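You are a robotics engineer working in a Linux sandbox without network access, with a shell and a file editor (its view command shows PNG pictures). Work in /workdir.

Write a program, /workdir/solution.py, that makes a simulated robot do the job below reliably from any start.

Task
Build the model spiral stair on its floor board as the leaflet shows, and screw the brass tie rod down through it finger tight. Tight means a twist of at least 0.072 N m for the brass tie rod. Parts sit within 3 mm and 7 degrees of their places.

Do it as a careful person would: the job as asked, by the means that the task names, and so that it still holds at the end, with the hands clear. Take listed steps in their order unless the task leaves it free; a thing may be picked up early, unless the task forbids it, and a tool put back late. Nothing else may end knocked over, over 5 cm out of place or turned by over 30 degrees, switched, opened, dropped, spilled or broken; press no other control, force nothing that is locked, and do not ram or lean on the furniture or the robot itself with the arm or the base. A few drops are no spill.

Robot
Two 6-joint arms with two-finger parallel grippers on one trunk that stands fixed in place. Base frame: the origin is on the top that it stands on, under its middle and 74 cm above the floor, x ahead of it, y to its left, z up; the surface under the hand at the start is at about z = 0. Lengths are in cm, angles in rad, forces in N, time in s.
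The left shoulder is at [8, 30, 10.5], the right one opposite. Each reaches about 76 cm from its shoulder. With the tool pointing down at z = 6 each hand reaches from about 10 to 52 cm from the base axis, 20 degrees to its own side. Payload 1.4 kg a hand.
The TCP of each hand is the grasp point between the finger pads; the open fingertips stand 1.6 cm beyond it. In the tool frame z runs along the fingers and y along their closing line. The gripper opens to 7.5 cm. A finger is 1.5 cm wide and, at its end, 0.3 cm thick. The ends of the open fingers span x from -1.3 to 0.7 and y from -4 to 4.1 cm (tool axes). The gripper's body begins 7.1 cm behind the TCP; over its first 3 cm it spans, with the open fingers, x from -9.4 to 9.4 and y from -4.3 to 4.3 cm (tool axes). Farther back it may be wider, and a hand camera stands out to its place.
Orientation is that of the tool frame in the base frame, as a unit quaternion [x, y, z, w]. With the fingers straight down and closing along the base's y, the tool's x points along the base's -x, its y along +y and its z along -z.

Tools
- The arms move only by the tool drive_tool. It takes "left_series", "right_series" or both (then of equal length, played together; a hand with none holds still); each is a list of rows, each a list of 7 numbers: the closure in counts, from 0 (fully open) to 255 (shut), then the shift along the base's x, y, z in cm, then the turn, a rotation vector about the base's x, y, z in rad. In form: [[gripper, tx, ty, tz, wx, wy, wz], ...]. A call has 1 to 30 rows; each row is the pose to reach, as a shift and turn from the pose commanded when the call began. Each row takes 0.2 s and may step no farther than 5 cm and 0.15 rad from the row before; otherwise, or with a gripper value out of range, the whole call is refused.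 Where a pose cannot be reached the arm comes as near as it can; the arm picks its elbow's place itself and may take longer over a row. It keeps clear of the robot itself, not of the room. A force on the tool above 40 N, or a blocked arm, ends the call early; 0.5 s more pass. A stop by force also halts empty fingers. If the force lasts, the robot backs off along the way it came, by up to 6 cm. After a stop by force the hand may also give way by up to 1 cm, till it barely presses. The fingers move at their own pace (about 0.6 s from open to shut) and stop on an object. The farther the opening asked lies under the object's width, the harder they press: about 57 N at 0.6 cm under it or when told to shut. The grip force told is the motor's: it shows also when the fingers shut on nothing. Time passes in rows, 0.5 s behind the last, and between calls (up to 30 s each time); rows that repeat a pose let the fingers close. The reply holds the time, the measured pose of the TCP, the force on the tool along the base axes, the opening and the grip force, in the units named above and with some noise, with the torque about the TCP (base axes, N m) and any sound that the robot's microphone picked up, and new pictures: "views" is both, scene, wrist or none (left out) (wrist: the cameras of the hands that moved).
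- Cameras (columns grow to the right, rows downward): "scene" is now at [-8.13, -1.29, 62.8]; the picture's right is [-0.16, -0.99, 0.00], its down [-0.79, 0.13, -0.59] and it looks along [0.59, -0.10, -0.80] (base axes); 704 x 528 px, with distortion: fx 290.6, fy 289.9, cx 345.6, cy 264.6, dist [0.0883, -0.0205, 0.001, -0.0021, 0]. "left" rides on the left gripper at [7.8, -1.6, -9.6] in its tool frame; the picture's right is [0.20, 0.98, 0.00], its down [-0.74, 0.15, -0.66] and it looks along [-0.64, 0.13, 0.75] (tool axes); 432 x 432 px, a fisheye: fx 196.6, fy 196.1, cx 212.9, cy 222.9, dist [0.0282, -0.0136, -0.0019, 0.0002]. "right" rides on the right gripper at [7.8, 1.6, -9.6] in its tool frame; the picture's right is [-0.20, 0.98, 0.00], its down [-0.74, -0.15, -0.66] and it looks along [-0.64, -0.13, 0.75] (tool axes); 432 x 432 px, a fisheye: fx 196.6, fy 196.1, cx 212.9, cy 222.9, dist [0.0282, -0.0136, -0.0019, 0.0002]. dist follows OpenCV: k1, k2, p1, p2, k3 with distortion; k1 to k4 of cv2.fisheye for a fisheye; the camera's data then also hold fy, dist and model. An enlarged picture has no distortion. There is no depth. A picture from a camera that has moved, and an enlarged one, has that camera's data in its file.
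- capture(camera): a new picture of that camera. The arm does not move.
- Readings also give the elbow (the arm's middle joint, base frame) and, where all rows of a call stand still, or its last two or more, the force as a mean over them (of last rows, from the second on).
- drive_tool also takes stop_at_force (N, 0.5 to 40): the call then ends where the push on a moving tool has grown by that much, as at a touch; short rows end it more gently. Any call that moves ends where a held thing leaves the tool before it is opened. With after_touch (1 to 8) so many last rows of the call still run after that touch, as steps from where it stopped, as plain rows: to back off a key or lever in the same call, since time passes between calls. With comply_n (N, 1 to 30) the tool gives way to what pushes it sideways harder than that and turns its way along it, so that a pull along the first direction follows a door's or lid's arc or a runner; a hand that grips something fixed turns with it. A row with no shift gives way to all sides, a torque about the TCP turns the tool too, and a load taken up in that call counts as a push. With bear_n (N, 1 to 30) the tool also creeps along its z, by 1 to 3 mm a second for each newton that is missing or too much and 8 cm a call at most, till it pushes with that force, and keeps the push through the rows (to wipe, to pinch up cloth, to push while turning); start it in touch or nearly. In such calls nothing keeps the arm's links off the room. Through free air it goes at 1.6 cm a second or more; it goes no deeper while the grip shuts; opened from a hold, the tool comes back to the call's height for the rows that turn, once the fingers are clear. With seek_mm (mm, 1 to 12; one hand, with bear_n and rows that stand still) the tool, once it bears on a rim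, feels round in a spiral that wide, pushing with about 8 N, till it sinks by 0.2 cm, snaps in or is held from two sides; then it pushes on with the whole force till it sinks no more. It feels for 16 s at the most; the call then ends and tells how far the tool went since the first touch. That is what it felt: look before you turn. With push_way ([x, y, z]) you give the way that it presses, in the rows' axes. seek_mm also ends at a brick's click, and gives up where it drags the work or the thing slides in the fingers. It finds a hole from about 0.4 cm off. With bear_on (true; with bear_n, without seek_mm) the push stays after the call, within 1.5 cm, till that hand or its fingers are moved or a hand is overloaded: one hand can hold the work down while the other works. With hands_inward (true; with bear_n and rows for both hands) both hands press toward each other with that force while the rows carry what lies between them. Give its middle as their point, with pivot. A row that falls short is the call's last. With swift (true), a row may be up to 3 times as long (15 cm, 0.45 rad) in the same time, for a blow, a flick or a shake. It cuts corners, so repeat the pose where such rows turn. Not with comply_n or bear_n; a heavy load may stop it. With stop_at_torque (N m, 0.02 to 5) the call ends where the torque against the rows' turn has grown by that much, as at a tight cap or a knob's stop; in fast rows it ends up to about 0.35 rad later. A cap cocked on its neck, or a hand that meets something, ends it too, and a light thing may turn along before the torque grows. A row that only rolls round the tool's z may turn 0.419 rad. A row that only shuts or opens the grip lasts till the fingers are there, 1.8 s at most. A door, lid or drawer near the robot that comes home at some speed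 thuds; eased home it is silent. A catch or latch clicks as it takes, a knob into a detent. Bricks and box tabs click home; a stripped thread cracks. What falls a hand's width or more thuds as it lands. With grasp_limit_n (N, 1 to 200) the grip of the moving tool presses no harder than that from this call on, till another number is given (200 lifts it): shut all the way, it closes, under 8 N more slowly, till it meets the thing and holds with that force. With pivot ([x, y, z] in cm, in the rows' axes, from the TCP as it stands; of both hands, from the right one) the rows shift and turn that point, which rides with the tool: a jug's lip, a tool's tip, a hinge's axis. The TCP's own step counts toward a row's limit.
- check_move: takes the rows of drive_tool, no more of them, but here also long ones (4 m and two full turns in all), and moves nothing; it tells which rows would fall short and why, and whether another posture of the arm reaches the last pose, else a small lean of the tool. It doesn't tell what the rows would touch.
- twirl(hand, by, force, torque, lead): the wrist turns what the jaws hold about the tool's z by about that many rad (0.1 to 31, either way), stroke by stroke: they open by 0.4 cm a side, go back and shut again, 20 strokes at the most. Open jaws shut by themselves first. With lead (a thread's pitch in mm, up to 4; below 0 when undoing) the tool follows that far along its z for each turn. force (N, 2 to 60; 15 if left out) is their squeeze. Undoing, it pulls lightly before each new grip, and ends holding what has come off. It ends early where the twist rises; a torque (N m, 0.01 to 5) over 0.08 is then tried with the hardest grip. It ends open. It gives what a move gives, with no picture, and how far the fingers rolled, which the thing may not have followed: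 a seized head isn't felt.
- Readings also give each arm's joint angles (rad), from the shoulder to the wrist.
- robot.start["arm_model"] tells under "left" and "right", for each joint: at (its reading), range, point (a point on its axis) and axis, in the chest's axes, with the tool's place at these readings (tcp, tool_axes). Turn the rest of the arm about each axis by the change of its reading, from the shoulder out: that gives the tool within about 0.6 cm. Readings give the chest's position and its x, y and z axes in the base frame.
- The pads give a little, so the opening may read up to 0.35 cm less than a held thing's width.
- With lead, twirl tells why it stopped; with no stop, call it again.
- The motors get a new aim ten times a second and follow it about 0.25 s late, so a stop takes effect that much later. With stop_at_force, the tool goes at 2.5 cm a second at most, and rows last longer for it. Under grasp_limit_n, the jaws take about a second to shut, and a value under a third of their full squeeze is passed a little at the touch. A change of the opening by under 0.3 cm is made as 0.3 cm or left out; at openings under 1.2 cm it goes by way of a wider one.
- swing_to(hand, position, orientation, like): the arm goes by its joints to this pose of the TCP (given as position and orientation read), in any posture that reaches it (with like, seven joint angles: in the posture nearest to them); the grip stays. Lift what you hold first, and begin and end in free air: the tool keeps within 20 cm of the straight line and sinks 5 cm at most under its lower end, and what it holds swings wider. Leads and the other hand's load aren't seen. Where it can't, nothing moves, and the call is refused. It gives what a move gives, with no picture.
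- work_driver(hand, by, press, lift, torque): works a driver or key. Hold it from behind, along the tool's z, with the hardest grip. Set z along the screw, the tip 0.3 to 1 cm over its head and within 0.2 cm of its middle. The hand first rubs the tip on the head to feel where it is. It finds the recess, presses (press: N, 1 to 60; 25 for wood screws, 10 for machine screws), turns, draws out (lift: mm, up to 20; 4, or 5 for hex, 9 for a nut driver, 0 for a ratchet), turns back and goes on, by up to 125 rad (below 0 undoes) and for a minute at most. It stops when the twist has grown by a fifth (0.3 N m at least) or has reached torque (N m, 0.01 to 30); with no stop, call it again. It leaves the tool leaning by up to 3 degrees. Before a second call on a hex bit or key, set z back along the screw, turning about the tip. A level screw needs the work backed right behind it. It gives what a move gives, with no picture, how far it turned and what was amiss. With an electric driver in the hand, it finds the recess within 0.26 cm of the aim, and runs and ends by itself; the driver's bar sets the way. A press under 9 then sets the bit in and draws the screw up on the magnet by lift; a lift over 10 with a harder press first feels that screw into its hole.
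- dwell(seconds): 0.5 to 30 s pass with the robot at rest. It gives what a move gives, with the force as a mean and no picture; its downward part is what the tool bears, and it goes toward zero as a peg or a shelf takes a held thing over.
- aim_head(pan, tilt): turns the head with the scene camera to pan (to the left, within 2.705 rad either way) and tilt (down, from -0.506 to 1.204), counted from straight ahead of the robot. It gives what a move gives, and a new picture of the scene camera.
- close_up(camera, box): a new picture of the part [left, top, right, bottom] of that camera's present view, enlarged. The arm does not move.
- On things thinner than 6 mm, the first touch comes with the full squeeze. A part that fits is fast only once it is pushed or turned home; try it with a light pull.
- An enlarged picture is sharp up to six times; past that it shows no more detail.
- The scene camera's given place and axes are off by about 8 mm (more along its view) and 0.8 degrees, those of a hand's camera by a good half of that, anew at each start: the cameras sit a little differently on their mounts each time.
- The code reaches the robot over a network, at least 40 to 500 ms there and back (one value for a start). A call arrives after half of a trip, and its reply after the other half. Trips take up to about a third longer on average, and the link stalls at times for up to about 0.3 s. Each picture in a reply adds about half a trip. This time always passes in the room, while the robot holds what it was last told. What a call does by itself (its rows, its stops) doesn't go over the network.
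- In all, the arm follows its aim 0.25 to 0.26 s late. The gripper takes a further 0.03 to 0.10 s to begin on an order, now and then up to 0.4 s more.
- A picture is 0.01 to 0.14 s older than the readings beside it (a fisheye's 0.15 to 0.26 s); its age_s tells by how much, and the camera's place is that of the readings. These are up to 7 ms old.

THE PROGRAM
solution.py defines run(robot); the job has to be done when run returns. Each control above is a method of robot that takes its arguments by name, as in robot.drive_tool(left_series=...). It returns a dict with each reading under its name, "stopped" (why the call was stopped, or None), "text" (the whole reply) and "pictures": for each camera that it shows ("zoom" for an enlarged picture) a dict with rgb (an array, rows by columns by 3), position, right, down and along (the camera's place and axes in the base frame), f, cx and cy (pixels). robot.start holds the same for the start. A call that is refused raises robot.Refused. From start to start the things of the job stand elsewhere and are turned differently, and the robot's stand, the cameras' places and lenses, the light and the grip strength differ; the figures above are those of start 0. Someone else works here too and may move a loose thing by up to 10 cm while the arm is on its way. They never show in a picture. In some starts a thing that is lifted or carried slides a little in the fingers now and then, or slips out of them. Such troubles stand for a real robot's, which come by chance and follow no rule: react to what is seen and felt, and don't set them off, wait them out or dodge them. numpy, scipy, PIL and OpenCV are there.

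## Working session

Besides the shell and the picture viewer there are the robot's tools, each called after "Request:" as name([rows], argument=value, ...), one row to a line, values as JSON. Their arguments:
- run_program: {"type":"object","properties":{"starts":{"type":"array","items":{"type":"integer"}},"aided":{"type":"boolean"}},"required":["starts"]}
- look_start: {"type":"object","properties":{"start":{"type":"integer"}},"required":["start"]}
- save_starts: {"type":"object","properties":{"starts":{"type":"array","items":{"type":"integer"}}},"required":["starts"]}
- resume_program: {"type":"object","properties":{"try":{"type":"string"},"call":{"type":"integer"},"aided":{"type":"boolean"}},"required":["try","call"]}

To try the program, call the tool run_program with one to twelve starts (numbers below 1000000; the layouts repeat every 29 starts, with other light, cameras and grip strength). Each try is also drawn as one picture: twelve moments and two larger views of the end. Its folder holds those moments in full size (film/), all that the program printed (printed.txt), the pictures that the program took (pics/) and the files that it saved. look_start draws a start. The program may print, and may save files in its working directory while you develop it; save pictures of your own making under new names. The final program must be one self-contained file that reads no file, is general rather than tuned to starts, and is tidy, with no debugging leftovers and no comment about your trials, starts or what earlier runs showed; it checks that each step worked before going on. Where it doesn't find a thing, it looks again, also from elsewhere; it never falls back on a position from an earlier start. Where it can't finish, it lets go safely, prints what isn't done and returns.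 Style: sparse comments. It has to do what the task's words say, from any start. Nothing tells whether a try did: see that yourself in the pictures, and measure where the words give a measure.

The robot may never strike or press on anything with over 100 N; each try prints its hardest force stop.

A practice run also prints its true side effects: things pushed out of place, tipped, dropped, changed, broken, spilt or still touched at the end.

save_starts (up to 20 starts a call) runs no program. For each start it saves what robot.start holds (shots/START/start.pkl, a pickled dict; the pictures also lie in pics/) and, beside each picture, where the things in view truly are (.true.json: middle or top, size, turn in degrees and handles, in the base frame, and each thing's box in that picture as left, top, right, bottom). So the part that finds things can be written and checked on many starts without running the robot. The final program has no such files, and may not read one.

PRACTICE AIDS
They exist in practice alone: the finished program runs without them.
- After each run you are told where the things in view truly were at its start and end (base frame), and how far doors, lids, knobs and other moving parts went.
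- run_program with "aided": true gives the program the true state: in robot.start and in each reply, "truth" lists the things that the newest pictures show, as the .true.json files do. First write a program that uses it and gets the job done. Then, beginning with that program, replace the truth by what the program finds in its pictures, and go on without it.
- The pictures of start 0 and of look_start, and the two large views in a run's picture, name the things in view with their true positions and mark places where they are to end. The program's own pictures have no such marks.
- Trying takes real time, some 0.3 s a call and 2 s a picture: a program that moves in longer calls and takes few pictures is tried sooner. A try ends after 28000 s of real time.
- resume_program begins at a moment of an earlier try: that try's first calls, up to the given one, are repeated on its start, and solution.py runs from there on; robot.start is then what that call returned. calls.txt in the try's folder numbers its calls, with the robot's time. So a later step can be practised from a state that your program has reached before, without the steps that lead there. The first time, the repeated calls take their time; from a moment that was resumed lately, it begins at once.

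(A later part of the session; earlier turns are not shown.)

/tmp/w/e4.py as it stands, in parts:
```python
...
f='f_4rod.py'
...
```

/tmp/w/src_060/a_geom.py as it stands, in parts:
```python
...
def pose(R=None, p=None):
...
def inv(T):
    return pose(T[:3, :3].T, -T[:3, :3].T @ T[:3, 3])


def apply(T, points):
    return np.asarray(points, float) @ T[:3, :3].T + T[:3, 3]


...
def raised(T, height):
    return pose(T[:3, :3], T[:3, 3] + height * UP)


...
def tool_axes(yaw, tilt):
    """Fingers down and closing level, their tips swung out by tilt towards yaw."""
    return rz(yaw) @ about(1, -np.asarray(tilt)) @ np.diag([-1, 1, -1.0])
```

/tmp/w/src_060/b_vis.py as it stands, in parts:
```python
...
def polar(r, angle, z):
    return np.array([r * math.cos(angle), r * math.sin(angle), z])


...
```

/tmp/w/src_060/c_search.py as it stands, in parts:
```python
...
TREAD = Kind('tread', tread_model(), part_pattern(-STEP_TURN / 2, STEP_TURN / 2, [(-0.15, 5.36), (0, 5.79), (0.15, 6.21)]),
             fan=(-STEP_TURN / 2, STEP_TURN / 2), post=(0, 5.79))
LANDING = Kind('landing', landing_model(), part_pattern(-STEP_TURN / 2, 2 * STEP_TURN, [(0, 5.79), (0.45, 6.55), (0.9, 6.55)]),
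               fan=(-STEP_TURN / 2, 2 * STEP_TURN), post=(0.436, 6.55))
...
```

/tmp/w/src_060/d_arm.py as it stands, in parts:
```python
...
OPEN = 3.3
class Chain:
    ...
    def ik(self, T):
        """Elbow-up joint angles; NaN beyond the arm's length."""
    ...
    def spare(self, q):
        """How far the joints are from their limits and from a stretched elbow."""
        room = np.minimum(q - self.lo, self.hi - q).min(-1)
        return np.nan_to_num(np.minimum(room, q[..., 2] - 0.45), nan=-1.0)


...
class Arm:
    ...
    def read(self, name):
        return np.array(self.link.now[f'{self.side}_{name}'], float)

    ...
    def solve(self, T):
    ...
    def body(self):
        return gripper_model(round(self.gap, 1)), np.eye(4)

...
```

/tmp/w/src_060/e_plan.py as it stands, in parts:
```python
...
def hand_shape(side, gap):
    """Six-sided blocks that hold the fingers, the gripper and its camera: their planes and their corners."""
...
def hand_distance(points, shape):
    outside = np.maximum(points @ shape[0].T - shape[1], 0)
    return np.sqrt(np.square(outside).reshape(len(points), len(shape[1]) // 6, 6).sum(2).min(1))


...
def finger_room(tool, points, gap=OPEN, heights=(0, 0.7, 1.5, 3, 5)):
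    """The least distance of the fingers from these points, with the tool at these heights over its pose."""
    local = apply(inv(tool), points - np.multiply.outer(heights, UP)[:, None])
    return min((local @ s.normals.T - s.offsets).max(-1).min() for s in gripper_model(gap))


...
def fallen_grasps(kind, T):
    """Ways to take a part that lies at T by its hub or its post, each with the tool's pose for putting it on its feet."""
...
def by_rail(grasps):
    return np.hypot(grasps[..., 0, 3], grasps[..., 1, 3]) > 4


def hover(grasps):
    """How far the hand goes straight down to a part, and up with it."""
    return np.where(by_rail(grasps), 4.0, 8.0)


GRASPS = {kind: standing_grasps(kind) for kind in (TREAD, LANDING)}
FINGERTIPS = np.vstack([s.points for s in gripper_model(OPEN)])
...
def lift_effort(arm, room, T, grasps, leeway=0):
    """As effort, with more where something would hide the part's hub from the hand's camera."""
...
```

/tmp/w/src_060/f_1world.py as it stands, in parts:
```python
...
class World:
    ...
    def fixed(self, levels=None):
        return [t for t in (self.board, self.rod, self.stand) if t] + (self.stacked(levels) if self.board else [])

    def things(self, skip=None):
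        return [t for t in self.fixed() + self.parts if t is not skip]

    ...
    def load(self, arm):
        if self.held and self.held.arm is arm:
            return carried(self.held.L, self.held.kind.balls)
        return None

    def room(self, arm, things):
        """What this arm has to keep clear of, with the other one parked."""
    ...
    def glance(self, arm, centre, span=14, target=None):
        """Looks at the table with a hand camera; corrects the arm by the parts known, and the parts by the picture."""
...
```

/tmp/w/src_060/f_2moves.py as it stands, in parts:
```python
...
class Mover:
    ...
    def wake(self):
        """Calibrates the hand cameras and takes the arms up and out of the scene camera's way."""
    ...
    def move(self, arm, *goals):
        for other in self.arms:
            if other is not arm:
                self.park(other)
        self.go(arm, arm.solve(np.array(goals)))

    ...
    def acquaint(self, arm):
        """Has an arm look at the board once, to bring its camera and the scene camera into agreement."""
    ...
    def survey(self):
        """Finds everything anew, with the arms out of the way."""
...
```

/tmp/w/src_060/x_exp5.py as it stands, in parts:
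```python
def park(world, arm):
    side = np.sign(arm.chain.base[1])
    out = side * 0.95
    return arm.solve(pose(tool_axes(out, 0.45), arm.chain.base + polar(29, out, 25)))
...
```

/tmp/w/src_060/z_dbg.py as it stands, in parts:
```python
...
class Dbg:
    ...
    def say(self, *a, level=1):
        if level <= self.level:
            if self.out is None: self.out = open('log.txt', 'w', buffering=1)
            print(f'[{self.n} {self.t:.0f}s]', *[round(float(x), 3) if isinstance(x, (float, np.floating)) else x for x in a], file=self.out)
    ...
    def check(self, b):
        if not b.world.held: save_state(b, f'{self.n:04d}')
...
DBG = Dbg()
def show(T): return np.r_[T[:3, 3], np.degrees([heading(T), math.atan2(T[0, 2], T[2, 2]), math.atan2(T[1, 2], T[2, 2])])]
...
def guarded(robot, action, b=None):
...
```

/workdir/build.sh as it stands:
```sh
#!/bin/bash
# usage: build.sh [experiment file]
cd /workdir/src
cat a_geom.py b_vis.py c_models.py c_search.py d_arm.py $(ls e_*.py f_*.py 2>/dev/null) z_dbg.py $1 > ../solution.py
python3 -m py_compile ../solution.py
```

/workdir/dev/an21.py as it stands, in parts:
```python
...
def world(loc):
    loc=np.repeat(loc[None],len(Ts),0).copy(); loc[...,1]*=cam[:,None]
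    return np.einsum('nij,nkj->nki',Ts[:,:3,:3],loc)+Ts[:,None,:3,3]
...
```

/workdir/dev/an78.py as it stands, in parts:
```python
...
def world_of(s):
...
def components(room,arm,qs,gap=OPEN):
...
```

View /workdir/runs/061_start192/film/05_417s.png

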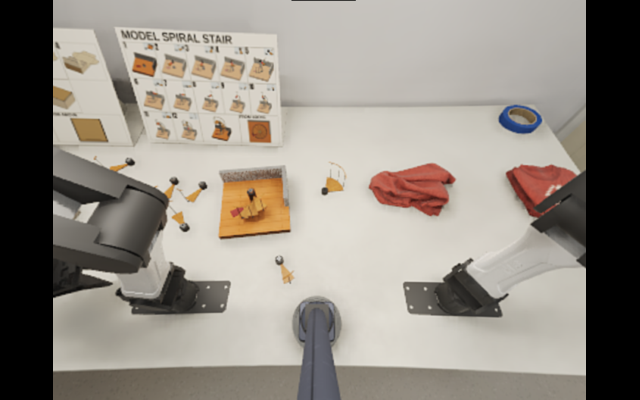

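```bash
cd /workdir; cat > dev/an80.py <<'E'
exec(open('/workdir/dev/an78.py').read().split("if __name__")[0])
b=world_of(18); w=b.world
rooms={a.side:w.room(a,w.things()) for a in b.arms}
rows=[]
for d in sorted(glob.glob('/workdir/runs/0[3-6]*/data.pkl')):
    try: log,data=pickle.load(open(d,'rb'))
    except Exception as e: continue
    for tag,n,vs,i in data:
        if tag=='anchor' and i['by']=='pick':
            arm=b.arms[i['side']=='right']; room=rooms[arm.side]
            tool=raised(i['true'],-2.5); q=arm.chain.ik(tool)
            if np.isnan(q).any(): continue
            c=components(room,arm,q)[0]
            if c.min()<1.5:
                after=log[n:n+8]
                stop=[r.get('stopped') or ('short' if 'out of reach' in r.get('text','') else 'leant' if 'leant on' in r.get('text','') else None) for _,_,r in after]
                F=max(np.linalg.norm(r[arm.side+'_contact_force']) for _,_,r in after if arm.side+'_contact_force' in r)
                shape=hand_shape(arm.side,OPEN); loc=apply(inv(tool),room.body[:,:3]); dd=hand_distance(loc,shape)-room.body[:,3]; k=dd.argmin()
                rows.append((c[0],d.split('/')[3],n,arm.side,tool[:3,3],c,round(F,1),[s for s in stop if s],room.body[k],loc[k]))
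for r in sorted(rows,key=lambda r:r[0]): print(*r[1:])
E
python3 dev/an80.py
```

```text
034_start18 186 left [ 6.1  41.64  2.32] [-0.55  1.85  1.15] 2.7 [] [ 5.98 38.31  2.7   2.9 ] [ 2.8   1.79 -0.41]
036_start46 261 right [ 6.96 -3.57  2.05] [-0.36 13.52 13.07] 1.4 [] [ 0.   0.  10.7  3.3] [-11.16   0.78  -3.34]
031_start37 64 left [14.96 25.    6.32] [ 0.29  3.82 -0.13] 1.6 [] [ 5.98 30.01 10.8   5.2 ] [ 5.95  6.65 -6.8 ]
059_start163 454 left [ 7.89 42.04  2.18] [ 0.53  0.64 -0.23] 1.3 [] [ 7.98 38.31  0.    1.9 ] [ 2.11 -1.78  3.33]
059_start160 74 left [17.68 38.93  1.88] [0.54 4.01 2.49] 2.9 [] [ 5.98 38.31  2.7   2.9 ] [ 9.7  -4.26 -5.06]
041_start105 182 left [ 6.29 43.1   2.24] [0.55 2.96 2.33] 2.4 [] [ 5.98 38.31  2.7   2.9 ] [ 3.9   2.8  -0.49]
051_start113 308 left [15.49 33.88  1.79] [ 0.72  3.09 -0.02] 2.1 [] [ 5.98 30.01  8.35  5.2 ] [ 4.   -9.54 -6.43]
036_start43 70 right [ 7.91 16.62  2.24] [ 0.76 20.18 23.5 ] 2.0 [] [ 5.98 21.71  2.7   2.9 ] [-4.81 -0.96  2.4 ]
041_start102 278 left [ 8.   17.26  1.92] [0.86 5.05 3.43] 2.5 ['short'] [ 7.98 21.71  0.    1.9 ] [2.41 3.19 2.73]
031_start37 34 right [ 18.62 -27.59   6.2 ] [0.91 2.44 1.25] 2.8 [] [  5.98 -29.99  10.8    5.2 ] [ 8.34  9.01 -5.99]
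031_start40 61 right [ 14.25 -16.3    6.27] [0.99 2.24 1.02] 2.1 [] [  5.98 -29.99  10.8    5.2 ] [12.75  8.56 -6.37]
041_start26 296 left [15.94 33.51  1.82] [1.03 2.94 0.28] 3.7 [] [ 5.98 30.01  8.35  5.2 ] [ 4.42 -9.65 -6.45]
044_start119 395 right [ 8.35 -6.78  1.86] [1.05 6.77 7.07] 2.1 [] [ 0.   0.  10.7  3.3] [-13.07   2.78  -3.95]
051_start146 156 left [16.63 38.24  2.22] [1.07 4.23 1.41] 1.7 [] [ 5.98 38.31  2.7   2.9 ] [ 8.89 -3.85 -4.45]
051_start130 271 left [11.15 16.84  1.88] [ 1.13 12.3   3.35] 2.0 [] [ 5.98 21.71  2.7   2.9 ] [-4.   -5.86  0.86]
037_start26 409 left [16.09 33.57  1.61] [1.19 2.91 0.44] 4.1 [] [ 5.98 30.01  8.35  5.2 ] [ 4.49 -9.79 -6.66]
041_start101 111 left [ 8.71 17.05  2.09] [1.2  1.43 1.17] 1.7 [] [ 5.98 30.01 10.8   5.2 ] [  8.61   6.65 -11.53]
036_start36 80 right [ 14.45 -21.84   1.89] [1.25 2.11 0.6 ] 1.4 ['stopped in row 6 (right hand): the held thing left the tool; the commanded pose is now the measured one'] [  5.98 -29.99  10.8    5.2 ] [  6.77  -6.96 -11.11]
041_start102 424 left [ 7.78 17.2   2.05] [1.26 2.84 1.44] 1.3 [] [ 7.98 21.71  0.    1.9 ] [3.26 2.71 2.56]
059_start162 398 right [ 9.31 -3.95  1.76] [ 1.27 11.5  12.  ] 2.7 [] [ 0.   0.  10.7  3.3] [-12.66   3.83  -2.69]
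037_start26 391 left [15.93 33.07  1.78] [1.29 4.65 1.08] 8.0 ['leant'] [ 5.98 30.01  8.35  5.2 ] [  3.11 -10.56  -5.52]
032_start15 119 left [ 7.26 16.5   3.79] [1.31 4.65 3.56] 3.6 ['short'] [ 5.98 21.71  2.7   2.9 ] [4.62 2.88 0.53]
059_start171 140 left [15.6  34.45  1.72] [1.31 3.38 0.73] 4.4 [] [ 5.98 30.01  8.35  5.2 ] [  4.37 -10.01  -6.07]
051_start110 257 right [ 13.95 -22.11   2.1 ] [1.33 6.8  0.83] 5.1 [] [  5.98 -29.99   8.35   5.2 ] [ 0.16 11.24 -6.19]
032_start15 146 left [ 7.46 16.42  2.03] [1.37 4.4  3.75] 3.5 ['short'] [ 5.98 21.71  2.7   2.9 ] [ 4.72  2.81 -0.63]
037_start26 326 left [16.54 33.28  1.93] [1.41 3.06 1.49] 5.6 [] [ 5.98 30.01 10.8   5.2 ] [ 7.23 -9.89 -7.13]
036_start45 283 left [17.44 23.49  6.12] [1.43 2.85 1.31] 1.9 [] [ 5.98 30.01 10.8   5.2 ] [10.03 -8.71 -4.42]
037_start23 226 right [ 14.15 -21.38   1.99] [1.59 4.67 0.84] 2.6 [] [  5.98 -29.99  10.8    5.2 ] [ 2.28 11.15 -9.45]
037_start21 340 right [ 16.65 -23.6    1.82] [1.75 5.43 1.05] 2.5 [] [  5.98 -29.99   8.35   5.2 ] [ 1.82 11.5  -7.85]
041_start23 227 right [ 14.42 -21.25   2.07] [1.78 4.88 1.04] 2.4 [] [  5.98 -29.99  10.8    5.2 ] [ 2.17 11.36 -9.49]
051_start146 232 left [12.32 18.49  1.73] [1.81 7.22 1.02] 1.8 [] [ 5.98 30.01 10.8   5.2 ] [  2.86  11.17 -11.06]
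036_start12 109 left [18.12 27.08  1.79] [1.84 8.95 1.23] 6.0 [] [ 5.98 30.01  8.35  5.2 ] [ 1.51 11.69 -7.75]
041_start108 82 right [ 14.97 -21.06   2.  ] [1.88 8.39 1.11] 5.8 [] [  5.98 -29.99  10.8    5.2 ] [  1.38 -11.56 -10.13]
032_start12 114 left [18.26 26.96  1.83] [1.99 9.13 1.4 ] 6.3 [] [ 5.98 30.01  8.35  5.2 ] [ 1.48 11.88 -7.7 ]
059_start166 515 right [ 16.74 -22.22   1.71] [2.27 4.85 1.49] 2.0 ['stopped in row 7 (right hand): the held thing left the tool; the commanded pose is now the measured one'] [  5.98 -29.99  10.8    5.2 ] [  2.06  11.86 -10.67]
037_start26 145 left [26.43 33.67  1.75] [2.34 1.23 1.54] 1.8 [] [ 5.98 30.01 10.8   5.2 ] [ 16.7   -6.22 -13.99]
059_start169 34 left [27.09 24.99  1.88] [2.58 1.13 1.97] 3.1 [] [ 5.98 30.01  8.35  5.2 ] [ 17.37  -0.04 -14.52]
```

```bash
cd /workdir; cat > dev/an81.py <<'E'
exec(open('/workdir/dev/an78.py').read().split("if __name__")[0])
def best(b,part,G,things):
    out=[]
    for arm in b.arms:
        room=b.world.room(arm,things)
        e=lift_effort(arm,room,part.T,G)
        ok=np.nonzero(np.isfinite(e))[0]
        if len(ok)==0: continue
        ok=ok[np.argsort(e[ok])[:40]]
        for g in ok:
            tools=np.array([raised(part.T@G[g],h) for h in np.array([0,0.4,1])*hover(G[g])])
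            c=components(room,arm,arm.solve(tools)).min(0)
            out.append((e[g],c,arm.side,g))
    if not out: return None
    return min(out,key=lambda o:o[0]), max(out,key=lambda o:min(o[1].min(),3)-0.01*o[0])
def fmt(r): return '   none' if r is None else 'cheap %.1f %s %s | wide %.1f %s %s'%(r[0][0],r[0][1],r[0][2][0],r[1][0],r[1][1],r[1][2][0])
if __name__=='__main__':
  for s in range(29):
    b=world_of(s); w=b.world
    for part in w.parts:
        if min(np.linalg.norm(part.T[:2,3]-c) for c in ([6,30],[6,-30],[0,0]))>19: continue
        G=GRASPS[part.kind].poses; things=w.fixed()
        hub=best(b,part,G[~by_rail(G)],things)
        if hub and hub[1][1].min()>2: continue
        print(s,part.kind.name,show(part.T)[[0,1,3]])
        print('    hub ',fmt(hub))
        print('    rail',fmt(best(b,part,G[by_rail(G)],things)))
        F=fallen_grasps(part.kind,part.T).poses
        print('    post',fmt(best(b,part,F[by_rail(F)],things)))
        print('    fhub',fmt(best(b,part,F[~by_rail(F)],things)),flush=True)
E
time python3 dev/an81.py
```

```text
8 tread [ 13.47 -24.06 -34.  ]
    hub  cheap 8.2 [0.03 2.69 0.4 ] r | wide 8.2 [0.03 2.69 0.4 ] r
    rail cheap 2.5 [1.51 3.16 1.58] r | wide 2.5 [1.51 3.16 1.58] r
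    post cheap 1.6 [4.46 8.2  3.69] r | wide 1.6 [4.46 8.2  3.69] r
    fhub cheap 8.0 [0.22 2.46 0.65] r | wide 8.4 [0.33 2.75 0.66] r
11 tread [ 15.12 -24.69 -36.  ]
    hub  cheap 3.8 [1.09 2.89 1.03] r | wide 4.7 [1.53 3.31 1.36] r
    rail cheap 1.8 [2.68 4.19 2.81] r | wide 1.8 [2.68 4.19 2.81] r
    post cheap 1.3 [3.18 3.81 2.99] r | wide 1.4 [3.28 4.44 3.17] r
    fhub cheap 3.7 [1.67 3.64 0.88] r | wide 4.3 [1.7  3.82 1.3 ] r
15 tread [   7.96   17.28 -176.  ]
    hub  cheap 2.9 [1.11 3.47 2.78] l | wide 3.4 [1.53 3.74 1.99] l
    rail cheap 6.0 [0.29 2.15 0.96] l | wide 6.0 [0.29 2.15 0.96] l
    post cheap 2.0 [1.94 4.07 2.12] l | wide 4.0 [2.05 5.02 2.09] l
    fhub cheap 3.4 [1.1  2.76 1.33] l | wide 4.6 [1.13 4.07 2.05] l
16 tread [12.18 22.22 20.  ]
    hub  cheap 8.0 [-0.11  2.1  -0.23] l | wide 8.0 [ 0.64 17.43 19.71] r
    rail cheap 2.3 [1.74 3.33 1.81] l | wide 6.0 [ 1.84 18.17 20.3 ] r
    post cheap 1.9 [2.55 4.27 2.66] l | wide 2.2 [4.04 5.78 3.54] l
    fhub cheap 8.1 [-0.45  1.07 -0.21] l | wide 8.3 [-0.2   1.93  0.31] l
18 tread [  7.07  42.75 -10.  ]
    hub  cheap 4.2 [0.7  2.54 1.13] l | wide 4.4 [0.87 3.64 1.89] l
    rail cheap 2.6 [1.45 3.19 1.3 ] l | wide 3.6 [3.74 5.5  2.15] l
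    post cheap 1.6 [2.59 6.61 3.81] l | wide 2.5 [3.18 6.44 3.19] l
    fhub cheap 5.9 [0.66 2.62 0.98] l | wide 5.9 [0.66 2.62 0.98] l
26 tread [16.   34.56 99.  ]
    hub  cheap 3.3 [1.78 3.43 1.22] l | wide 3.7 [1.76 3.42 1.86] l
    rail cheap 3.5 [0.78 2.17 1.16] l | wide 3.5 [0.78 2.17 1.16] l
    post cheap 1.6 [2.98 9.47 4.55] l | wide 1.6 [3.91 5.27 3.54] l
    fhub cheap 3.2 [1.42 3.   1.29] l | wide 4.8 [1.65 3.48 1.73] l
real	0m15.326s
user	0m24.389s
sys	0m0.672s
```

```bash
cd /workdir; cat > dev/an82.py <<'E'
exec(open('/workdir/dev/an78.py').read().split("if __name__")[0])
import time
print(TREAD.post,LANDING.post,len(TREAD.skin),len(GRASPS[TREAD].cost),len(GRASPS[LANDING].cost))
for kind in (TREAD,LANDING):
  for z in (2.8,3.5,4.2):
    print(kind.name,z)
    for tilt in np.linspace(-0.42,0.7,9):
        row=''
        for yaw in np.radians(np.arange(0,360,12)):
            R=tool_axes(yaw,tilt); T=pose(R,polar(6,kind.post[0],z)-R@[-0.3,0,0.95])
            shut=finger_room(T,kind.skin,0.7,[0]); room=finger_room(T,kind.skin)
            row+=' .  ' if shut<0.08 or room<0.15 else '%3.1f '%room
        print('%5.2f'%tilt,row)
E
time python3 dev/an82.py; grep -n "def tool_axes" -A8 src/a_geom.py; grep -n "class Kind" -A25 src/c_search.py src/c_models.py; grep -n "^TREAD\|^LANDING" src/*.py
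```

```text
(0, 5.79) (0.436, 6.55) 285 217 177
tread 2.8
-0.42  .  0.2 0.2  .   .   .   .  1.2 1.2 0.9  .   .   .   .   .   .   .   .   .   .   .  1.0 1.2 1.2  .   .   .   .   .   .  
-0.28  .   .   .   .   .   .   .  1.1 1.2 0.9  .   .   .   .   .   .   .   .   .   .   .  1.0 1.2 1.2  .   .   .   .   .   .  
-0.14  .   .   .   .   .   .   .  1.2 1.2 0.9  .   .   .   .   .   .   .   .   .   .   .  0.9 1.2  .   .   .   .   .   .   .  
-0.00  .   .   .   .   .   .   .  1.2 1.2 1.0  .   .   .   .   .   .   .   .   .   .   .   .  1.2  .   .   .   .   .   .   .  
 0.14  .   .   .   .   .   .   .  1.2 1.3  .   .   .   .   .   .   .   .   .   .   .   .   .  1.2  .   .   .   .   .   .   .  
 0.28  .   .   .   .   .   .   .  1.2 1.1  .   .   .   .   .   .   .   .   .   .   .   .   .  1.2  .   .   .   .   .   .   .  
 0.42  .   .   .   .   .   .   .   .  1.0  .   .   .   .   .   .   .   .   .   .   .   .   .  1.1  .   .   .   .   .   .   .  
 0.56  .   .   .   .   .   .   .   .  1.0  .   .   .   .   .   .   .   .   .   .   .   .   .  1.0 1.0  .   .   .   .   .   .  
 0.70  .   .   .   .   .   .   .  0.9 1.0  .   .   .   .   .   .   .   .   .   .   .   .   .  1.0 1.0  .   .   .   .   .   .  
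tread 3.5
-0.42  .  0.2  .   .   .   .   .  1.2 1.2 1.0  .   .   .   .   .   .   .   .   .   .   .  1.0 1.2  .   .   .   .   .   .   .  
-0.28  .   .   .   .   .   .   .  1.2 1.2 0.9  .   .   .   .   .   .   .   .   .   .   .  1.0 1.2  .   .   .   .   .   .   .  
-0.14  .   .   .   .   .   .   .  1.2 1.2 0.9  .   .   .   .   .   .   .   .   .   .   .  1.0 1.3  .   .   .   .   .   .   .  
-0.00  .   .   .   .   .   .   .  1.2 1.2 0.9  .   .   .   .   .   .   .   .   .   .   .   .  1.3  .   .   .   .   .   .   .  
 0.14  .   .   .   .   .   .   .   .  1.2  .   .   .   .   .   .   .   .   .   .   .   .   .  1.2  .   .   .   .   .   .   .  
 0.28  .   .   .   .   .   .   .   .   .   .   .   .   .   .   .   .   .   .   .   .   .   .  1.2  .   .   .   .   .   .   .  
 0.42  .   .   .   .   .   .   .   .   .   .   .   .   .   .   .   .   .   .   .   .   .   .  1.3  .   .   .   .   .   .   .  
 0.56  .   .   .   .   .   .   .   .   .   .   .   .   .   .   .   .   .   .   .   .   .   .  1.3  .   .   .   .   .   .   .  
 0.70  .   .   .   .   .   .   .  1.1  .   .   .   .   .   .   .   .   .   .   .   .   .   .  1.3 1.2  .   .   .   .   .   .  
tread 4.2
-0.42  .   .   .   .   .   .   .   .  1.2 0.9  .   .   .   .   .   .   .   .   .   .   .   .  1.2  .   .   .   .   .   .   .  
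-0.28  .   .   .   .   .   .   .   .  1.2 0.9  .   .   .   .   .   .   .   .   .   .   .   .  1.2  .   .   .   .   .   .   .  
-0.14  .   .   .   .   .   .   .   .  1.2 1.0  .   .   .   .   .   .   .   .   .   .   .   .  1.2  .   .   .   .   .   .   .  
-0.00  .   .   .   .   .   .   .   .  1.2 1.0  .   .   .   .   .   .   .   .   .   .   .   .  1.2  .   .   .   .   .   .   .  
 0.14  .   .   .   .   .   .   .   .  1.2  .   .   .   .   .   .   .   .   .   .   .   .   .  1.2  .   .   .   .   .   .   .  
 0.28  .   .   .   .   .   .   .   .  1.2  .   .   .   .   .   .   .   .   .   .   .   .   .   .   .   .   .   .   .   .   .  
 0.42  .   .   .   .   .   .   .   .   .   .   .   .   .   .   .   .   .   .   .   .   .   .  1.3  .   .   .   .   .   .   .  
 0.56  .   .   .   .   .   .   .   .   .   .   .   .   .   .   .   .   .   .   .   .   .   .  1.3  .   .   .   .   .   .   .  
 0.70  .   .   .   .   .   .   .  1.1  .   .   .   .   .   .   .   .   .   .   .   .   .   .   .  1.1  .   .   .   .   .   .  
landing 2.8
-0.42  .   .   .   .   .   .   .   .   .   .   .  0.8  .   .   .   .   .   .   .   .   .   .   .  0.9  .   .   .   .   .   .  
-0.28  .   .   .   .   .   .   .   .   .   .   .  0.9  .   .   .   .   .   .   .   .   .   .   .  0.8  .   .   .   .   .   .  
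-0.14  .   .   .   .   .   .   .   .   .   .   .  0.9  .   .   .   .   .   .   .   .   .   .   .  0.8  .   .   .   .   .   .  
-0.00  .   .   .   .   .   .   .   .   .   .   .  0.8  .   .   .   .   .   .   .   .   .   .   .   .   .   .   .   .   .   .  
 0.14  .   .   .   .   .   .   .   .   .   .   .   .   .   .   .   .   .   .   .   .   .   .   .   .  1.0  .   .   .   .   .  
 0.28  .   .   .   .   .   .   .   .   .   .   .   .   .   .   .   .   .   .   .   .   .   .   .   .   .   .   .   .   .   .  
 0.42  .   .   .   .   .   .   .   .   .   .   .   .   .   .   .   .   .   .   .   .   .   .   .   .   .   .   .   .   .   .  
 0.56  .   .   .   .   .   .   .   .   .   .   .   .   .   .   .   .   .   .   .   .   .   .   .   .   .   .   .   .   .   .  
 0.70  .   .   .   .   .   .   .   .   .   .   .   .   .   .   .   .   .   .   .   .   .   .   .   .   .   .   .   .   .   .  
landing 3.5
-0.42  .   .   .   .   .   .   .   .   .   .   .  0.8  .   .   .   .   .   .   .   .   .   .   .  0.8  .   .   .   .   .   .  
-0.28  .   .   .   .   .   .   .   .   .   .   .  0.8  .   .   .   .   .   .   .   .   .   .   .  0.9  .   .   .   .   .   .  
-0.14  .   .   .   .   .   .   .   .   .   .   .  0.8  .   .   .   .   .   .   .   .   .   .   .  0.9  .   .   .   .   .   .  
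-0.00  .   .   .   .   .   .   .   .   .   .   .  0.8  .   .   .   .   .   .   .   .   .   .   .   .  0.9  .   .   .   .   .  
 0.14  .   .   .   .   .   .   .   .   .   .   .   .   .   .   .   .   .   .   .   .   .   .   .   .  1.0  .   .   .   .   .  
 0.28  .   .   .   .   .   .   .   .   .   .   .   .   .   .   .   .   .   .   .   .   .   .   .   .   .   .   .   .   .   .  
 0.42  .   .   .   .   .   .   .   .   .   .   .   .   .   .   .   .   .   .   .   .   .   .   .   .   .   .   .   .   .   .  
 0.56  .   .   .   .   .   .   .   .   .  0.9  .   .   .   .   .   .   .   .   .   .   .   .   .   .   .   .   .   .   .   .  
 0.70  .   .   .   .   .   .   .   .   .  1.0  .   .   .   .   .   .   .   .   .   .   .   .   .   .   .   .  0.8  .   .   .  
landing 4.2
-0.42  .   .   .   .   .   .   .   .   .   .   .  0.8  .   .   .   .   .   .   .   .   .   .   .  0.6  .   .   .   .   .   .  
-0.28  .   .   .   .   .   .   .   .   .   .   .  0.8  .   .   .   .   .   .   .   .   .   .   .  0.7  .   .   .   .   .   .  
-0.14  .   .   .   .   .   .   .   .   .   .   .  0.8  .   .   .   .   .   .   .   .   .   .   .  0.8 0.9  .   .   .   .   .  
-0.00  .   .   .   .   .   .   .   .   .   .   .  0.8  .   .   .   .   .   .   .   .   .   .   .   .  1.0  .   .   .   .   .  
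 0.14  .   .   .   .   .   .   .   .   .   .  1.0  .   .   .   .   .   .   .   .   .   .   .   .   .  1.0  .   .   .   .   .  
 0.28  .   .   .   .   .   .   .   .   .   .  1.1  .   .   .   .   .   .   .   .   .   .   .   .   .   .   .   .   .   .   .  
 0.42  .   .   .   .   .   .   .   .   .   .   .   .   .   .   .   .   .   .   .   .   .   .   .   .   .   .   .   .   .   .  
 0.56  .   .   .   .   .   .   .   .   .  0.9  .   .   .   .   .   .   .   .   .   .   .   .   .   .   .  1.1  .   .   .   .  
 0.70  .   .   .   .   .   .   .   .   .  1.1  .   .   .   .   .   .   .   .   .   .   .   .   .   .   .   .  0.7  .   .   .  
109:def tool_axes(yaw, tilt):
110-    """Fingers down and closing level, their tips swung out by tilt towards yaw."""
111-    return rz(yaw) @ about(1, -np.asarray(tilt)) @ np.diag([-1, 1, -1.0])
src/c_search.py:84:class Kind:
src/c_search.py-85-    def __init__(self, name, solids, pattern, cell=0.9, fan=None, post=None):
src/c_search.py-86-        self.name, self.solids, self.pattern, self.fan, self.post = name, solids, pattern, fan, post
src/c_search.py-87-        self.balls = dots(solids, cell)
src/c_search.py-88-        self.skin = fan and dots(solids, 0.4)[:, :3]
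src/c_search.py-89-
src/c_search.py-90-
src/c_search.py-91-TREAD = Kind('tread', tread_model(), part_pattern(-STEP_TURN / 2, STEP_TURN / 2, [(-0.15, 5.36), (0, 5.79), (0.15, 6.21)]),
src/c_search.py-92-             fan=(-STEP_TURN / 2, STEP_TURN / 2), post=(0, 5.79))
src/c_search.py-93-LANDING = Kind('landing', landing_model(), part_pattern(-STEP_TURN / 2, 2 * STEP_TURN, [(0, 5.79), (0.45, 6.55), (0.9, 6.55)]),
src/c_search.py-94-               fan=(-STEP_TURN / 2, 2 * STEP_TURN), post=(0.436, 6.55))
src/c_search.py-95-BOARD = Kind('floor board', board_model(), board_pattern(), 1.0)
src/c_search.py-96-ROD = Kind('tie rod', rod_model(), rod_pattern())
src/c_search.py-97-STAND = Kind('rod stand', stand_model(), None)
src/c_search.py-98-RACK = Kind('rod in its stand', STAND.solids + placed(ROD.solids, pose(None, ROD_FOOT * UP)), rack_pattern(), 1.6)
src/c_search.py-99-LEAFLET = Kind('leaflet', [Solid(np.add(block([0, 0.3], [-21, 21], [0])[:, None], on_leaflet([(0, 0), (0, 29.7)])).reshape(-1, 3), TABLE)],
src/c_search.py-100-               leaflet_pattern(), 2.0)
src/c_search.py-101-
src/c_search.py-102-
src/c_search.py-103-def search(pattern, view, maps, low, high, rest=np.eye(4), cell=0.3, turns=60, most=12):
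src/c_search.py-104-    """Best poses, with their scores, of a thing that rests on the table between two corners."""
src/c_search.py-105-    groups = [(name, weight / len(points), apply(rest, points)) for name, weight, points in pattern]
src/c_search.py-106-    pad = int(max(np.linalg.norm(points[:, :2], axis=1).max() for _, _, points in groups) / cell) + 2
src/c_search.py-107-    nx, ny = (np.subtract(high, low) / cell).astype(int) + 1
src/c_search.py-108-    x, y = np.meshgrid(low[0] + np.arange(-pad, nx + pad) * cell, low[1] + np.arange(-pad, ny + pad) * cell, indexing='ij')
src/c_search.py-109-    layers = {}
src/c_models.py:5:TREADS, HUB = 9, 1.507
src/c_search.py:91:TREAD = Kind('tread', tread_model(), part_pattern(-STEP_TURN / 2, STEP_TURN / 2, [(-0.15, 5.36), (0, 5.79), (0.15, 6.21)]),
src/c_search.py:93:LANDING = Kind('landing', landing_model(), part_pattern(-STEP_TURN / 2, 2 * STEP_TURN, [(0, 5.79), (0.45, 6.55), (0.9, 6.55)]),
real	0m2.896s
user	0m2.940s
sys	0m0.085s
```

```bash
cd /workdir; python3 - <<'E'
import pickle
log,_=pickle.load(open('runs/037_start26/data.pkl','rb'))
for n,a,r in log[391:399]:
    if 'leant' in r.get('text',''): print(r['text'][:900])
E
grep -h "CHOSE" runs/0[4-6]*/log.txt | awk '{print}' | grep -v "False$" | wc -l; grep -n "effort(" src/*.py | cut -c1-190; grep -n "caution" src/*.py | cut -c1-160; ls src/x_* 
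```

```text
t: 506.0
left_position: [15.6, 34.33, 2.13]
left_orientation: [0.564, 0.793, 0.103, -0.206]
left_contact_force: [-2.1, -4.0, 2.7]
left_wrist_torque: [-0.02, -0.19, -0.14]
left_finger_gap: 3.27
left_gripper_force: 0.1
left_joint angles: [0.398, -0.166, 0.0, 2.595, 1.084, 1.859, -0.784]
left_elbow: [3.8, 30.89, 36.5]
right_position: [22.78, -53.61, 24.97]
right_orientation: [0.446, 0.867, -0.103, 0.198]
right_contact_force: [0.4, -1.3, -0.5]
right_wrist_torque: [-0.04, 0.0, 0.0]
right_finger_gap: 3.2
right_gripper_force: 0.1
right_joint angles: [-0.953, -0.07, 0.0, 1.4, 1.361, 1.571, -0.003]
right_elbow: [6.1, -30.1, 36.8]
left joints allow a turn about the tool's z of: [0.524, -0.349]
the left forearm leant on something, up to 19 N
chest position: [0.0, 0.01, 10.5]
chest axes: [[1.0, 0.0, 0.0], [0.0, 1.0, 0.0001], [0.0, -0.0001, 1.0]]
head pan, tilt: [0.002, 1.0]
49
src/e_plan.py:189:def effort(arm, room, stages, grasps, heights=0, leeway=0):
src/e_plan.py:207:def lift_effort(arm, room, T, grasps, leeway=0):
src/e_plan.py:209:    cost = effort(arm, room, [T] * 3, grasps, np.outer([0, 0.4, 1], hover(grasps)), leeway)
src/f_3stack.py:14:        return np.array([lift_effort(arm, self.world.room(arm, things), T, grasps, leeway) for arm in self.arms])
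src/f_3stack.py:24:            costs.append(np.where(by_rail(grasps.poses), np.inf, grasps.cost + effort(arm, room, stages, grasps.poses)))
src/f_3stack.py:124:        if np.isinf(lift_effort(arm, world.room(arm, world.things(part)), part.T, grasp[None], part.fallen)[0]):
src/f_4rod.py:26:        cost = np.array([effort(arm, room, [pose(None, axis + h * UP)], grasps, 0, leeway) for h in np.linspace(TOP + 0.6, ROD_REST + 0.3, 9)])
src/f_4rod.py:43:            take = np.maximum(effort(arm, room, [raised(foot, h) for h in (0, 3, 7)], takes, 0, leeway * lying),
src/f_4rod.py:44:                              effort(arm, room, [foot], takes @ pose(None, -5 * UP), 0, leeway * lying))
src/f_4rod.py:119:                 for cost, grasp in zip(effort(arm, room, [T, raised(T, 8)], grasps) - 20 * leans, grasps)]
src/f_5screw.py:65:            cost = effort(arm, room, stages, np.array([turning_grasp(yaw, tilt) for yaw in YAWS]))
src/d_arm.py:109:        self.barred, self.caution = [], 1.0
src/d_arm.py:238:        strays = play * self.caution * np.diag([0.04, 0.025, 0.025, 0.04, 0.04, 0])[:5]
src/f_3stack.py:63:                arm.barred, arm.caution = [], arm.caution * 0.5
src/x_exp10.py
src/x_exp11.py
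src/x_exp12.py
src/x_exp13.py
src/x_exp14.py
src/x_exp15.py
src/x_exp16.py
src/x_exp17.py
src/x_exp18.py
src/x_exp19.py
src/x_exp20.py
src/x_exp21.py
src/x_exp22.py
src/x_exp23.py
src/x_exp24.py
src/x_exp25.py
src/x_exp26.py
src/x_exp4.py
src/x_exp5.py
src/x_exp6.py
src/x_exp7.py
src/x_exp8.py
src/x_exp9.py
src/x_full.py
```

```bash
cd /workdir; cat > dev/an83.py <<'E'
exec(open('/workdir/dev/an78.py').read().split("if __name__")[0])
fam=[]
for z in (1.5,2.2,2.8,3.5,4.2,5.0):
    for tilt in np.linspace(-0.77,0.77,12):
        for yaw in np.radians(np.arange(0,360,6)):
            R=tool_axes(yaw,tilt); T=pose(R,polar(6,0,z)-R@[-0.3,0,0.95])
            if apply(T,FINGERTIPS)[:,2].min()<0.1: continue
            shut=finger_room(T,TREAD.skin,0.7,[0])
            if shut<0.08: continue
            room=finger_room(T,TREAD.skin)
            if room>0.15: fam.append((T,z,tilt,np.degrees(yaw),room,shut))
print(len(fam))
G=np.array([f[0] for f in fam])
for s,c in ((8,(13.5,-24)),(11,(15,-24.7)),(15,(8,17.3)),(16,(12,22)),(18,(7,42.7)),(26,(16,34.6))):
    b=world_of(s); w=b.world
    part=min(w.parts,key=lambda p:np.linalg.norm(p.T[:2,3]-c)); print(s,show(part.T))
    res=[]
    for arm in b.arms:
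        room=w.room(arm,w.fixed()); e=lift_effort(arm,room,part.T,G)
        for g in np.nonzero(np.isfinite(e))[0]:
            tools=np.array([raised(part.T@G[g],h) for h in (0,1.6,4)]); qs=arm.solve(tools)
            res.append((components(room,arm,qs).min(0),e[g],arm.side,fam[g][1:],arm.chain.spare(qs).min()))
    for name,sel in (('roomy',lambda r:r[3][3]>0.7),('tight',lambda r:r[3][3]<=0.7)):
        for r in sorted(filter(sel,res),key=lambda r:-min(r[0].min(),3)+0.05*r[1])[:5]:
            print('  ',name,r[2],r[0],'e %.1f'%r[1],'z %.1f tilt %.2f yaw %.0f room %.2f shut %.2f'%r[3],'spare %.2f'%r[4])
E
time python3 dev/an83.py
```

```text
855
8 [ 13.47 -24.06   0.   -34.     0.     0.  ]
   roomy right [3.03 4.97 3.02] e 1.9 z 5.0 tilt -0.07 yaw 102 room 1.06 shut 0.16 spare 0.20
   roomy right [3.66 5.7  3.28] e 2.3 z 4.2 tilt -0.21 yaw 108 room 0.95 shut 0.11 spare 0.19
   roomy right [3.36 5.32 3.22] e 2.5 z 3.5 tilt -0.21 yaw 108 room 0.90 shut 0.14 spare 0.22
   roomy right [3.11 4.97 3.15] e 2.9 z 2.8 tilt -0.21 yaw 108 room 0.94 shut 0.18 spare 0.25
   roomy right [4.19 6.12 3.09] e 4.4 z 4.2 tilt -0.35 yaw 108 room 0.94 shut 0.11 spare 0.16
   tight right [4.14 5.69 4.28] e 1.5 z 1.5 tilt -0.21 yaw 0 room 0.17 shut 0.11 spare 0.31
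   tight right [3.32 5.02 3.59] e 1.5 z 1.5 tilt -0.21 yaw 6 room 0.17 shut 0.17 spare 0.31
   tight right [4.59 8.04 3.83] e 1.6 z 1.5 tilt -0.35 yaw 342 room 0.22 shut 0.21 spare 0.28
   tight right [4.97 7.54 4.2 ] e 1.7 z 1.5 tilt -0.35 yaw 348 room 0.21 shut 0.27 spare 0.27
   tight right [5.31 7.04 4.59] e 1.7 z 1.5 tilt -0.35 yaw 354 room 0.19 shut 0.27 spare 0.27
11 [ 15.12 -24.69   0.   -36.     0.     0.  ]
   roomy right [3.44 4.34 3.25] e 1.4 z 2.2 tilt 0.07 yaw 102 room 1.00 shut 0.11 spare 0.36
   roomy right [3.54 4.62 3.41] e 1.4 z 2.2 tilt -0.07 yaw 102 room 1.13 shut 0.28 spare 0.33
   roomy right [4.22 5.47 3.88] e 1.4 z 2.2 tilt -0.07 yaw 108 room 0.99 shut 0.21 spare 0.33
   roomy right [3.64 4.94 3.56] e 1.5 z 2.8 tilt -0.07 yaw 102 room 1.10 shut 0.28 spare 0.31
   roomy right [4.31 5.77 3.86] e 1.5 z 2.8 tilt -0.07 yaw 108 room 0.96 shut 0.17 spare 0.31
   tight right [3.44 4.06 3.23] e 1.3 z 1.5 tilt 0.07 yaw 102 room 0.39 shut 0.15 spare 0.39
   tight right [4.15 5.14 3.85] e 1.4 z 1.5 tilt -0.07 yaw 108 room 0.55 shut 0.25 spare 0.36
   tight right [3.46 4.26 3.31] e 1.4 z 1.5 tilt -0.07 yaw 102 room 0.53 shut 0.28 spare 0.36
   tight right [4.32 6.02 3.66] e 1.4 z 1.5 tilt -0.07 yaw 114 room 0.57 shut 0.10 spare 0.36
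   tight right [4.91 6.41 5.03] e 1.5 z 1.5 tilt -0.21 yaw 0 room 0.17 shut 0.11 spare 0.32
15 [   7.96   17.28    0.   -176.      0.      0.  ]
   roomy left [1.32 9.25 4.77] e 5.2 z 2.8 tilt -0.63 yaw 114 room 0.78 shut 0.24 spare 0.09
   roomy left [1.17 2.85 1.65] e 2.5 z 5.0 tilt 0.21 yaw 96 room 1.24 shut 0.09 spare 0.32
   roomy left [1.07 2.4  1.46] e 2.6 z 4.2 tilt 0.21 yaw 96 room 1.21 shut 0.10 spare 0.36
   roomy left [1.05 2.04 1.37] e 2.6 z 3.5 tilt 0.21 yaw 96 room 1.24 shut 0.14 spare 0.38
   roomy left [1.05 1.72 1.23] e 2.5 z 2.8 tilt 0.21 yaw 96 room 1.25 shut 0.09 spare 0.41
   tight right [ 2.53 10.73 19.89] e 11.1 z 4.2 tilt -0.77 yaw 24 room 0.17 shut 0.28 spare 0.38
   tight right [ 2.57 10.36 21.15] e 12.5 z 4.2 tilt -0.77 yaw 30 room 0.22 shut 0.28 spare 0.23
   tight left [2.08 5.9  2.39] e 2.8 z 3.5 tilt -0.49 yaw 18 room 0.17 shut 0.28 spare 0.13
   tight left [2.15 6.72 2.22] e 4.5 z 3.5 tilt -0.63 yaw 18 room 0.18 shut 0.28 spare 0.08
   tight right [ 2.49 11.11 18.55] e 11.6 z 4.2 tilt -0.77 yaw 18 room 0.15 shut 0.26 spare 0.34
16 [12.18 22.22  0.   20.    0.    0.  ]
   roomy left [3.1  4.52 3.01] e 2.1 z 2.2 tilt -0.07 yaw 252 room 0.94 shut 0.15 spare 0.32
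   roomy left [3.34 5.18 3.45] e 2.1 z 5.0 tilt -0.07 yaw 258 room 1.04 shut 0.13 spare 0.20
   roomy left [3.21 4.85 2.99] e 2.0 z 2.8 tilt -0.07 yaw 252 room 0.91 shut 0.12 spare 0.29
   roomy left [3.73 5.58 3.65] e 2.1 z 3.5 tilt -0.21 yaw 252 room 0.97 shut 0.09 spare 0.23
   roomy left [3.48 5.22 3.48] e 2.1 z 2.8 tilt -0.21 yaw 252 room 0.93 shut 0.13 spare 0.26
   tight left [3.16 4.43 3.09] e 2.3 z 1.5 tilt -0.21 yaw 252 room 0.67 shut 0.20 spare 0.32
   tight left [3.45 4.92 3.23] e 2.4 z 1.5 tilt -0.35 yaw 252 room 0.60 shut 0.20 spare 0.28
   tight left [3.03 4.16 2.96] e 2.3 z 1.5 tilt -0.07 yaw 252 room 0.56 shut 0.19 spare 0.35
   tight left [3.95 5.37 2.89] e 2.8 z 1.5 tilt -0.49 yaw 252 room 0.54 shut 0.20 spare 0.24
   tight left [2.93 4.3  2.54] e 2.6 z 1.5 tilt -0.35 yaw 258 room 0.61 shut 0.27 spare 0.27
18 [  7.07  42.75   0.   -10.     0.     0.  ]
   roomy left [3.35 5.43 3.35] e 1.8 z 5.0 tilt -0.07 yaw 102 room 1.06 shut 0.16 spare 0.22
   roomy left [3.02 6.74 4.18] e 1.9 z 4.2 tilt -0.21 yaw 108 room 0.95 shut 0.11 spare 0.20
   roomy left [3.06 5.91 3.27] e 1.9 z 4.2 tilt -0.21 yaw 102 room 1.09 shut 0.23 spare 0.20
   roomy left [3.46 6.22 3.32] e 2.2 z 5.0 tilt -0.21 yaw 102 room 1.04 shut 0.16 spare 0.16
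   roomy left [3.11 7.5  4.19] e 2.4 z 4.2 tilt -0.35 yaw 108 room 0.94 shut 0.11 spare 0.14
   tight left [3.01 6.69 4.05] e 1.8 z 2.2 tilt -0.35 yaw 354 room 0.17 shut 0.25 spare 0.27
   tight left [3.39 7.78 4.55] e 2.1 z 3.5 tilt -0.49 yaw 354 room 0.18 shut 0.12 spare 0.18
   tight left [3.05 7.21 4.16] e 2.1 z 2.2 tilt -0.49 yaw 348 room 0.17 shut 0.28 spare 0.25
   tight left [3.12 6.94 4.44] e 2.2 z 2.2 tilt -0.49 yaw 354 room 0.17 shut 0.28 spare 0.24
   tight left [3.18 6.62 3.98] e 2.2 z 2.2 tilt -0.49 yaw 0 room 0.17 shut 0.28 spare 0.22
26 [16.   34.56  0.   99.    0.    0.  ]
   roomy left [3.98 5.39 3.35] e 1.7 z 2.2 tilt -0.35 yaw 252 room 0.91 shut 0.17 spare 0.25
   roomy left [4.23 5.71 3.38] e 1.8 z 2.8 tilt -0.35 yaw 252 room 1.00 shut 0.14 spare 0.22
   roomy left [3.52 4.91 3.54] e 1.9 z 2.2 tilt -0.21 yaw 252 room 0.93 shut 0.16 spare 0.29
   roomy left [3.71 5.21 3.74] e 1.9 z 2.8 tilt -0.21 yaw 252 room 0.93 shut 0.13 spare 0.27
   roomy left [4.55 6.1  3.43] e 2.0 z 3.5 tilt -0.35 yaw 252 room 0.96 shut 0.10 spare 0.19
   tight left [3.4  8.38 4.36] e 1.4 z 1.5 tilt -0.21 yaw 12 room 0.16 shut 0.08 spare 0.33
   tight left [3.54 7.69 4.7 ] e 1.4 z 1.5 tilt -0.21 yaw 6 room 0.17 shut 0.17 spare 0.32
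   tight left [3.58 6.99 5.1 ] e 1.4 z 1.5 tilt -0.21 yaw 0 room 0.17 shut 0.11 spare 0.32
   tight left [3.09 9.31 4.67] e 1.6 z 1.5 tilt -0.35 yaw 18 room 0.17 shut 0.27 spare 0.29
   tight left [3.36 8.8  5.07] e 1.6 z 1.5 tilt -0.35 yaw 12 room 0.16 shut 0.27 spare 0.29
real	0m6.195s
user	0m6.857s
sys	0m0.801s
```

```bash
cd /workdir; cat > src/x_exp27.py <<'E'
def run(robot):
    def action(b):
        w = b.world
        b.wake(); b.survey()
        part = min(w.parts, key=lambda p: np.linalg.norm(p.T[:2, 3] - [8, 17.3]))
        DBG.say('part', show(part.T))
        fam = [(T, 'rail' if by_rail(T) else 'hub', T[2, 3], 0) for T in GRASPS[TREAD].poses]
        for z in (2.2, 3.5, 5.0):
            for tilt in np.linspace(-0.77, 0.77, 12):
                for yaw in np.radians(np.arange(0, 360, 6)):
                    R = tool_axes(yaw, tilt); T = pose(R, polar(6, 0, z) - R @ [-0.3, 0, 0.95])
                    if apply(T, FINGERTIPS)[:, 2].min() < 0.1 or finger_room(T, TREAD.skin, 0.7, [0]) < 0.08: continue
                    room = finger_room(T, TREAD.skin)
                    if room > 0.15: fam.append((T, 'roomy' if room > 0.7 else 'tight', z, room))
        G = np.array([f[0] for f in fam]); out = []
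        for arm in b.arms:
            b.acquaint(arm)
            e = lift_effort(arm, w.room(arm, w.things(part)), part.T, G)
            for g in np.argsort(e)[:12]:
                try:
                    b.move(arm, raised(part.T, 10) @ G[g]); w.glance(arm, part.T[:2, 3], target=part); break
                except Barred: pass
            arm.barred = []
            DBG.say('errors', arm.side, arm.errors, show(part.T))
            e = lift_effort(arm, w.room(arm, w.things(part)), part.T, G)
            DBG.level = 0
            for g in np.nonzero(np.isfinite(e))[0]:
                qs = arm.solve(np.array([raised(part.T, h) @ G[g] for h in (12, hover(G[g]), 0)]))
                if np.isnan(qs).any(): qs = qs[1:]
                ok = -1
                for play in (0, 0.7, 1.4):
                    try: arm.check(qs, play); ok = play
                    except Barred: break
                out.append((arm.side, fam[g][1:], G[g], e[g], ok, qs))
            DBG.level = 2; arm.barred = []
            b.park(arm)
        pickle.dump((part.T, out), open('fam.pkl', 'wb'))
    guarded(robot, action)
E
./build.sh x_exp27.py
```

```text
(no output)
```

Request:
run_program(starts=[189], aided=true)

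```text
start 189: the program ran to its end; ended at 129 s after 289 calls; force stops 0; side effects: none; picture: runs/062_start189/film.png
truly, at the start (base frame, cm): stair floor board middle [29.7, 13.8, 3.2], turned -97.0 degrees; stair tread middle [43.6, 27.8, 3.3], turned -82.0 degrees; stair tread middle [10.8, -0.4, 3.3], turned -99.0 degrees; stair tread middle [34.3, 29.2, 3.3], turned -41.0 degrees; stair tread middle [44.1, 9.7, 3.3], turned -100.0 degrees; stair tread middle [5.4, 17.1, 3.3], turned -176.0 degrees; stair tread middle [32.7, -5.8, 3.3], turned 86.0 degrees; stair tread middle [32.3, -16.9, 3.3], turned 176.0 degrees; stair tread middle [25.0, 29.6, 3.3], turned -54.0 degrees; stair landing middle [50.0, -6.0, 3.4], turned -102.0 degrees; brass tie rod middle [25.4, 39.1, 9.6], turned 90.0 degrees; red doll t-shirt middle [35.8, -37.8, 2.0], its own corners (two of the hem, then the upper outer ends) [[31.4, -35.7, 0.1], [34.6, -36.1, 0.2], [29.6, -34.8, 0.3], [38.9, -43.2, 0.1]], the middle of its top edge [36.6, -30.9, 0.2], 28% lying open; leaflet middle [62.4, 14.0, 13.3], turned -90.0 degrees; fire log pack middle [35.0, 55.0, 0.9], turned -82.0 degrees; brick panel pack middle [24.5, 55.0, 0.8], turned -10.0 degrees; brown card box right lid wing middle [32.5, 65.9, 0.2], turned to 0.0 degrees (shut 90.0, open 0.0)
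truly, at the end (base frame, cm): stair floor board middle [29.7, 13.8, 3.2], turned -97.0 degrees; stair tread middle [43.6, 27.8, 3.3], turned -82.0 degrees; stair tread middle [10.8, -0.4, 3.3], turned -99.0 degrees; stair tread middle [34.3, 29.2, 3.3], turned -41.0 degrees; stair tread middle [44.1, 9.7, 3.3], turned -100.0 degrees; stair tread middle [5.4, 17.1, 3.3], turned -176.0 degrees; stair tread middle [32.7, -5.8, 3.3], turned 86.0 degrees; stair tread middle [15.3, 38.8, 3.3], turned -173.0 degrees; stair tread middle [32.3, -16.9, 3.3], turned 176.0 degrees; stair tread middle [25.0, 29.6, 3.3], turned -54.0 degrees; stair landing middle [50.0, -6.0, 3.4], turned -102.0 degrees; brass tie rod middle [25.4, 39.1, 9.6], turned 90.0 degrees; brick panel pack middle [24.5, 55.0, 0.8], turned -10.0 degrees; fire log pack middle [35.0, 55.0, 0.9], turned -82.0 degrees; brown card box right side middle [14.8, 64.8, 0.2], turned to -0.0 degrees (shut 90.0, open 0.0); brown card box right lid wing middle [32.5, 65.9, 0.2], turned to 0.0 degrees (shut 90.0, open 0.0)
truly, parts that move: brown card box right lid wing turns from 90 (shut) to 0 (open) degrees: 0 at the start, 0 to 0 on the way, 0 at the end; brown card box right back ear turns from 90 (shut) to 0 (open) degrees: 0 at the start, 0 to 0 on the way, 0 at the end; brown card box right side turns from 90 (shut) to 0 (open) degrees: -0 at the start, -0 to -0 on the way, -0 at the end; brown card box right front ear turns from 90 (shut) to 0 (open) degrees: -0 at the start, -0 to -0 on the way, -0 at the end
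real 145 cpu 9 stack 0 tight False twist False 0 []
```

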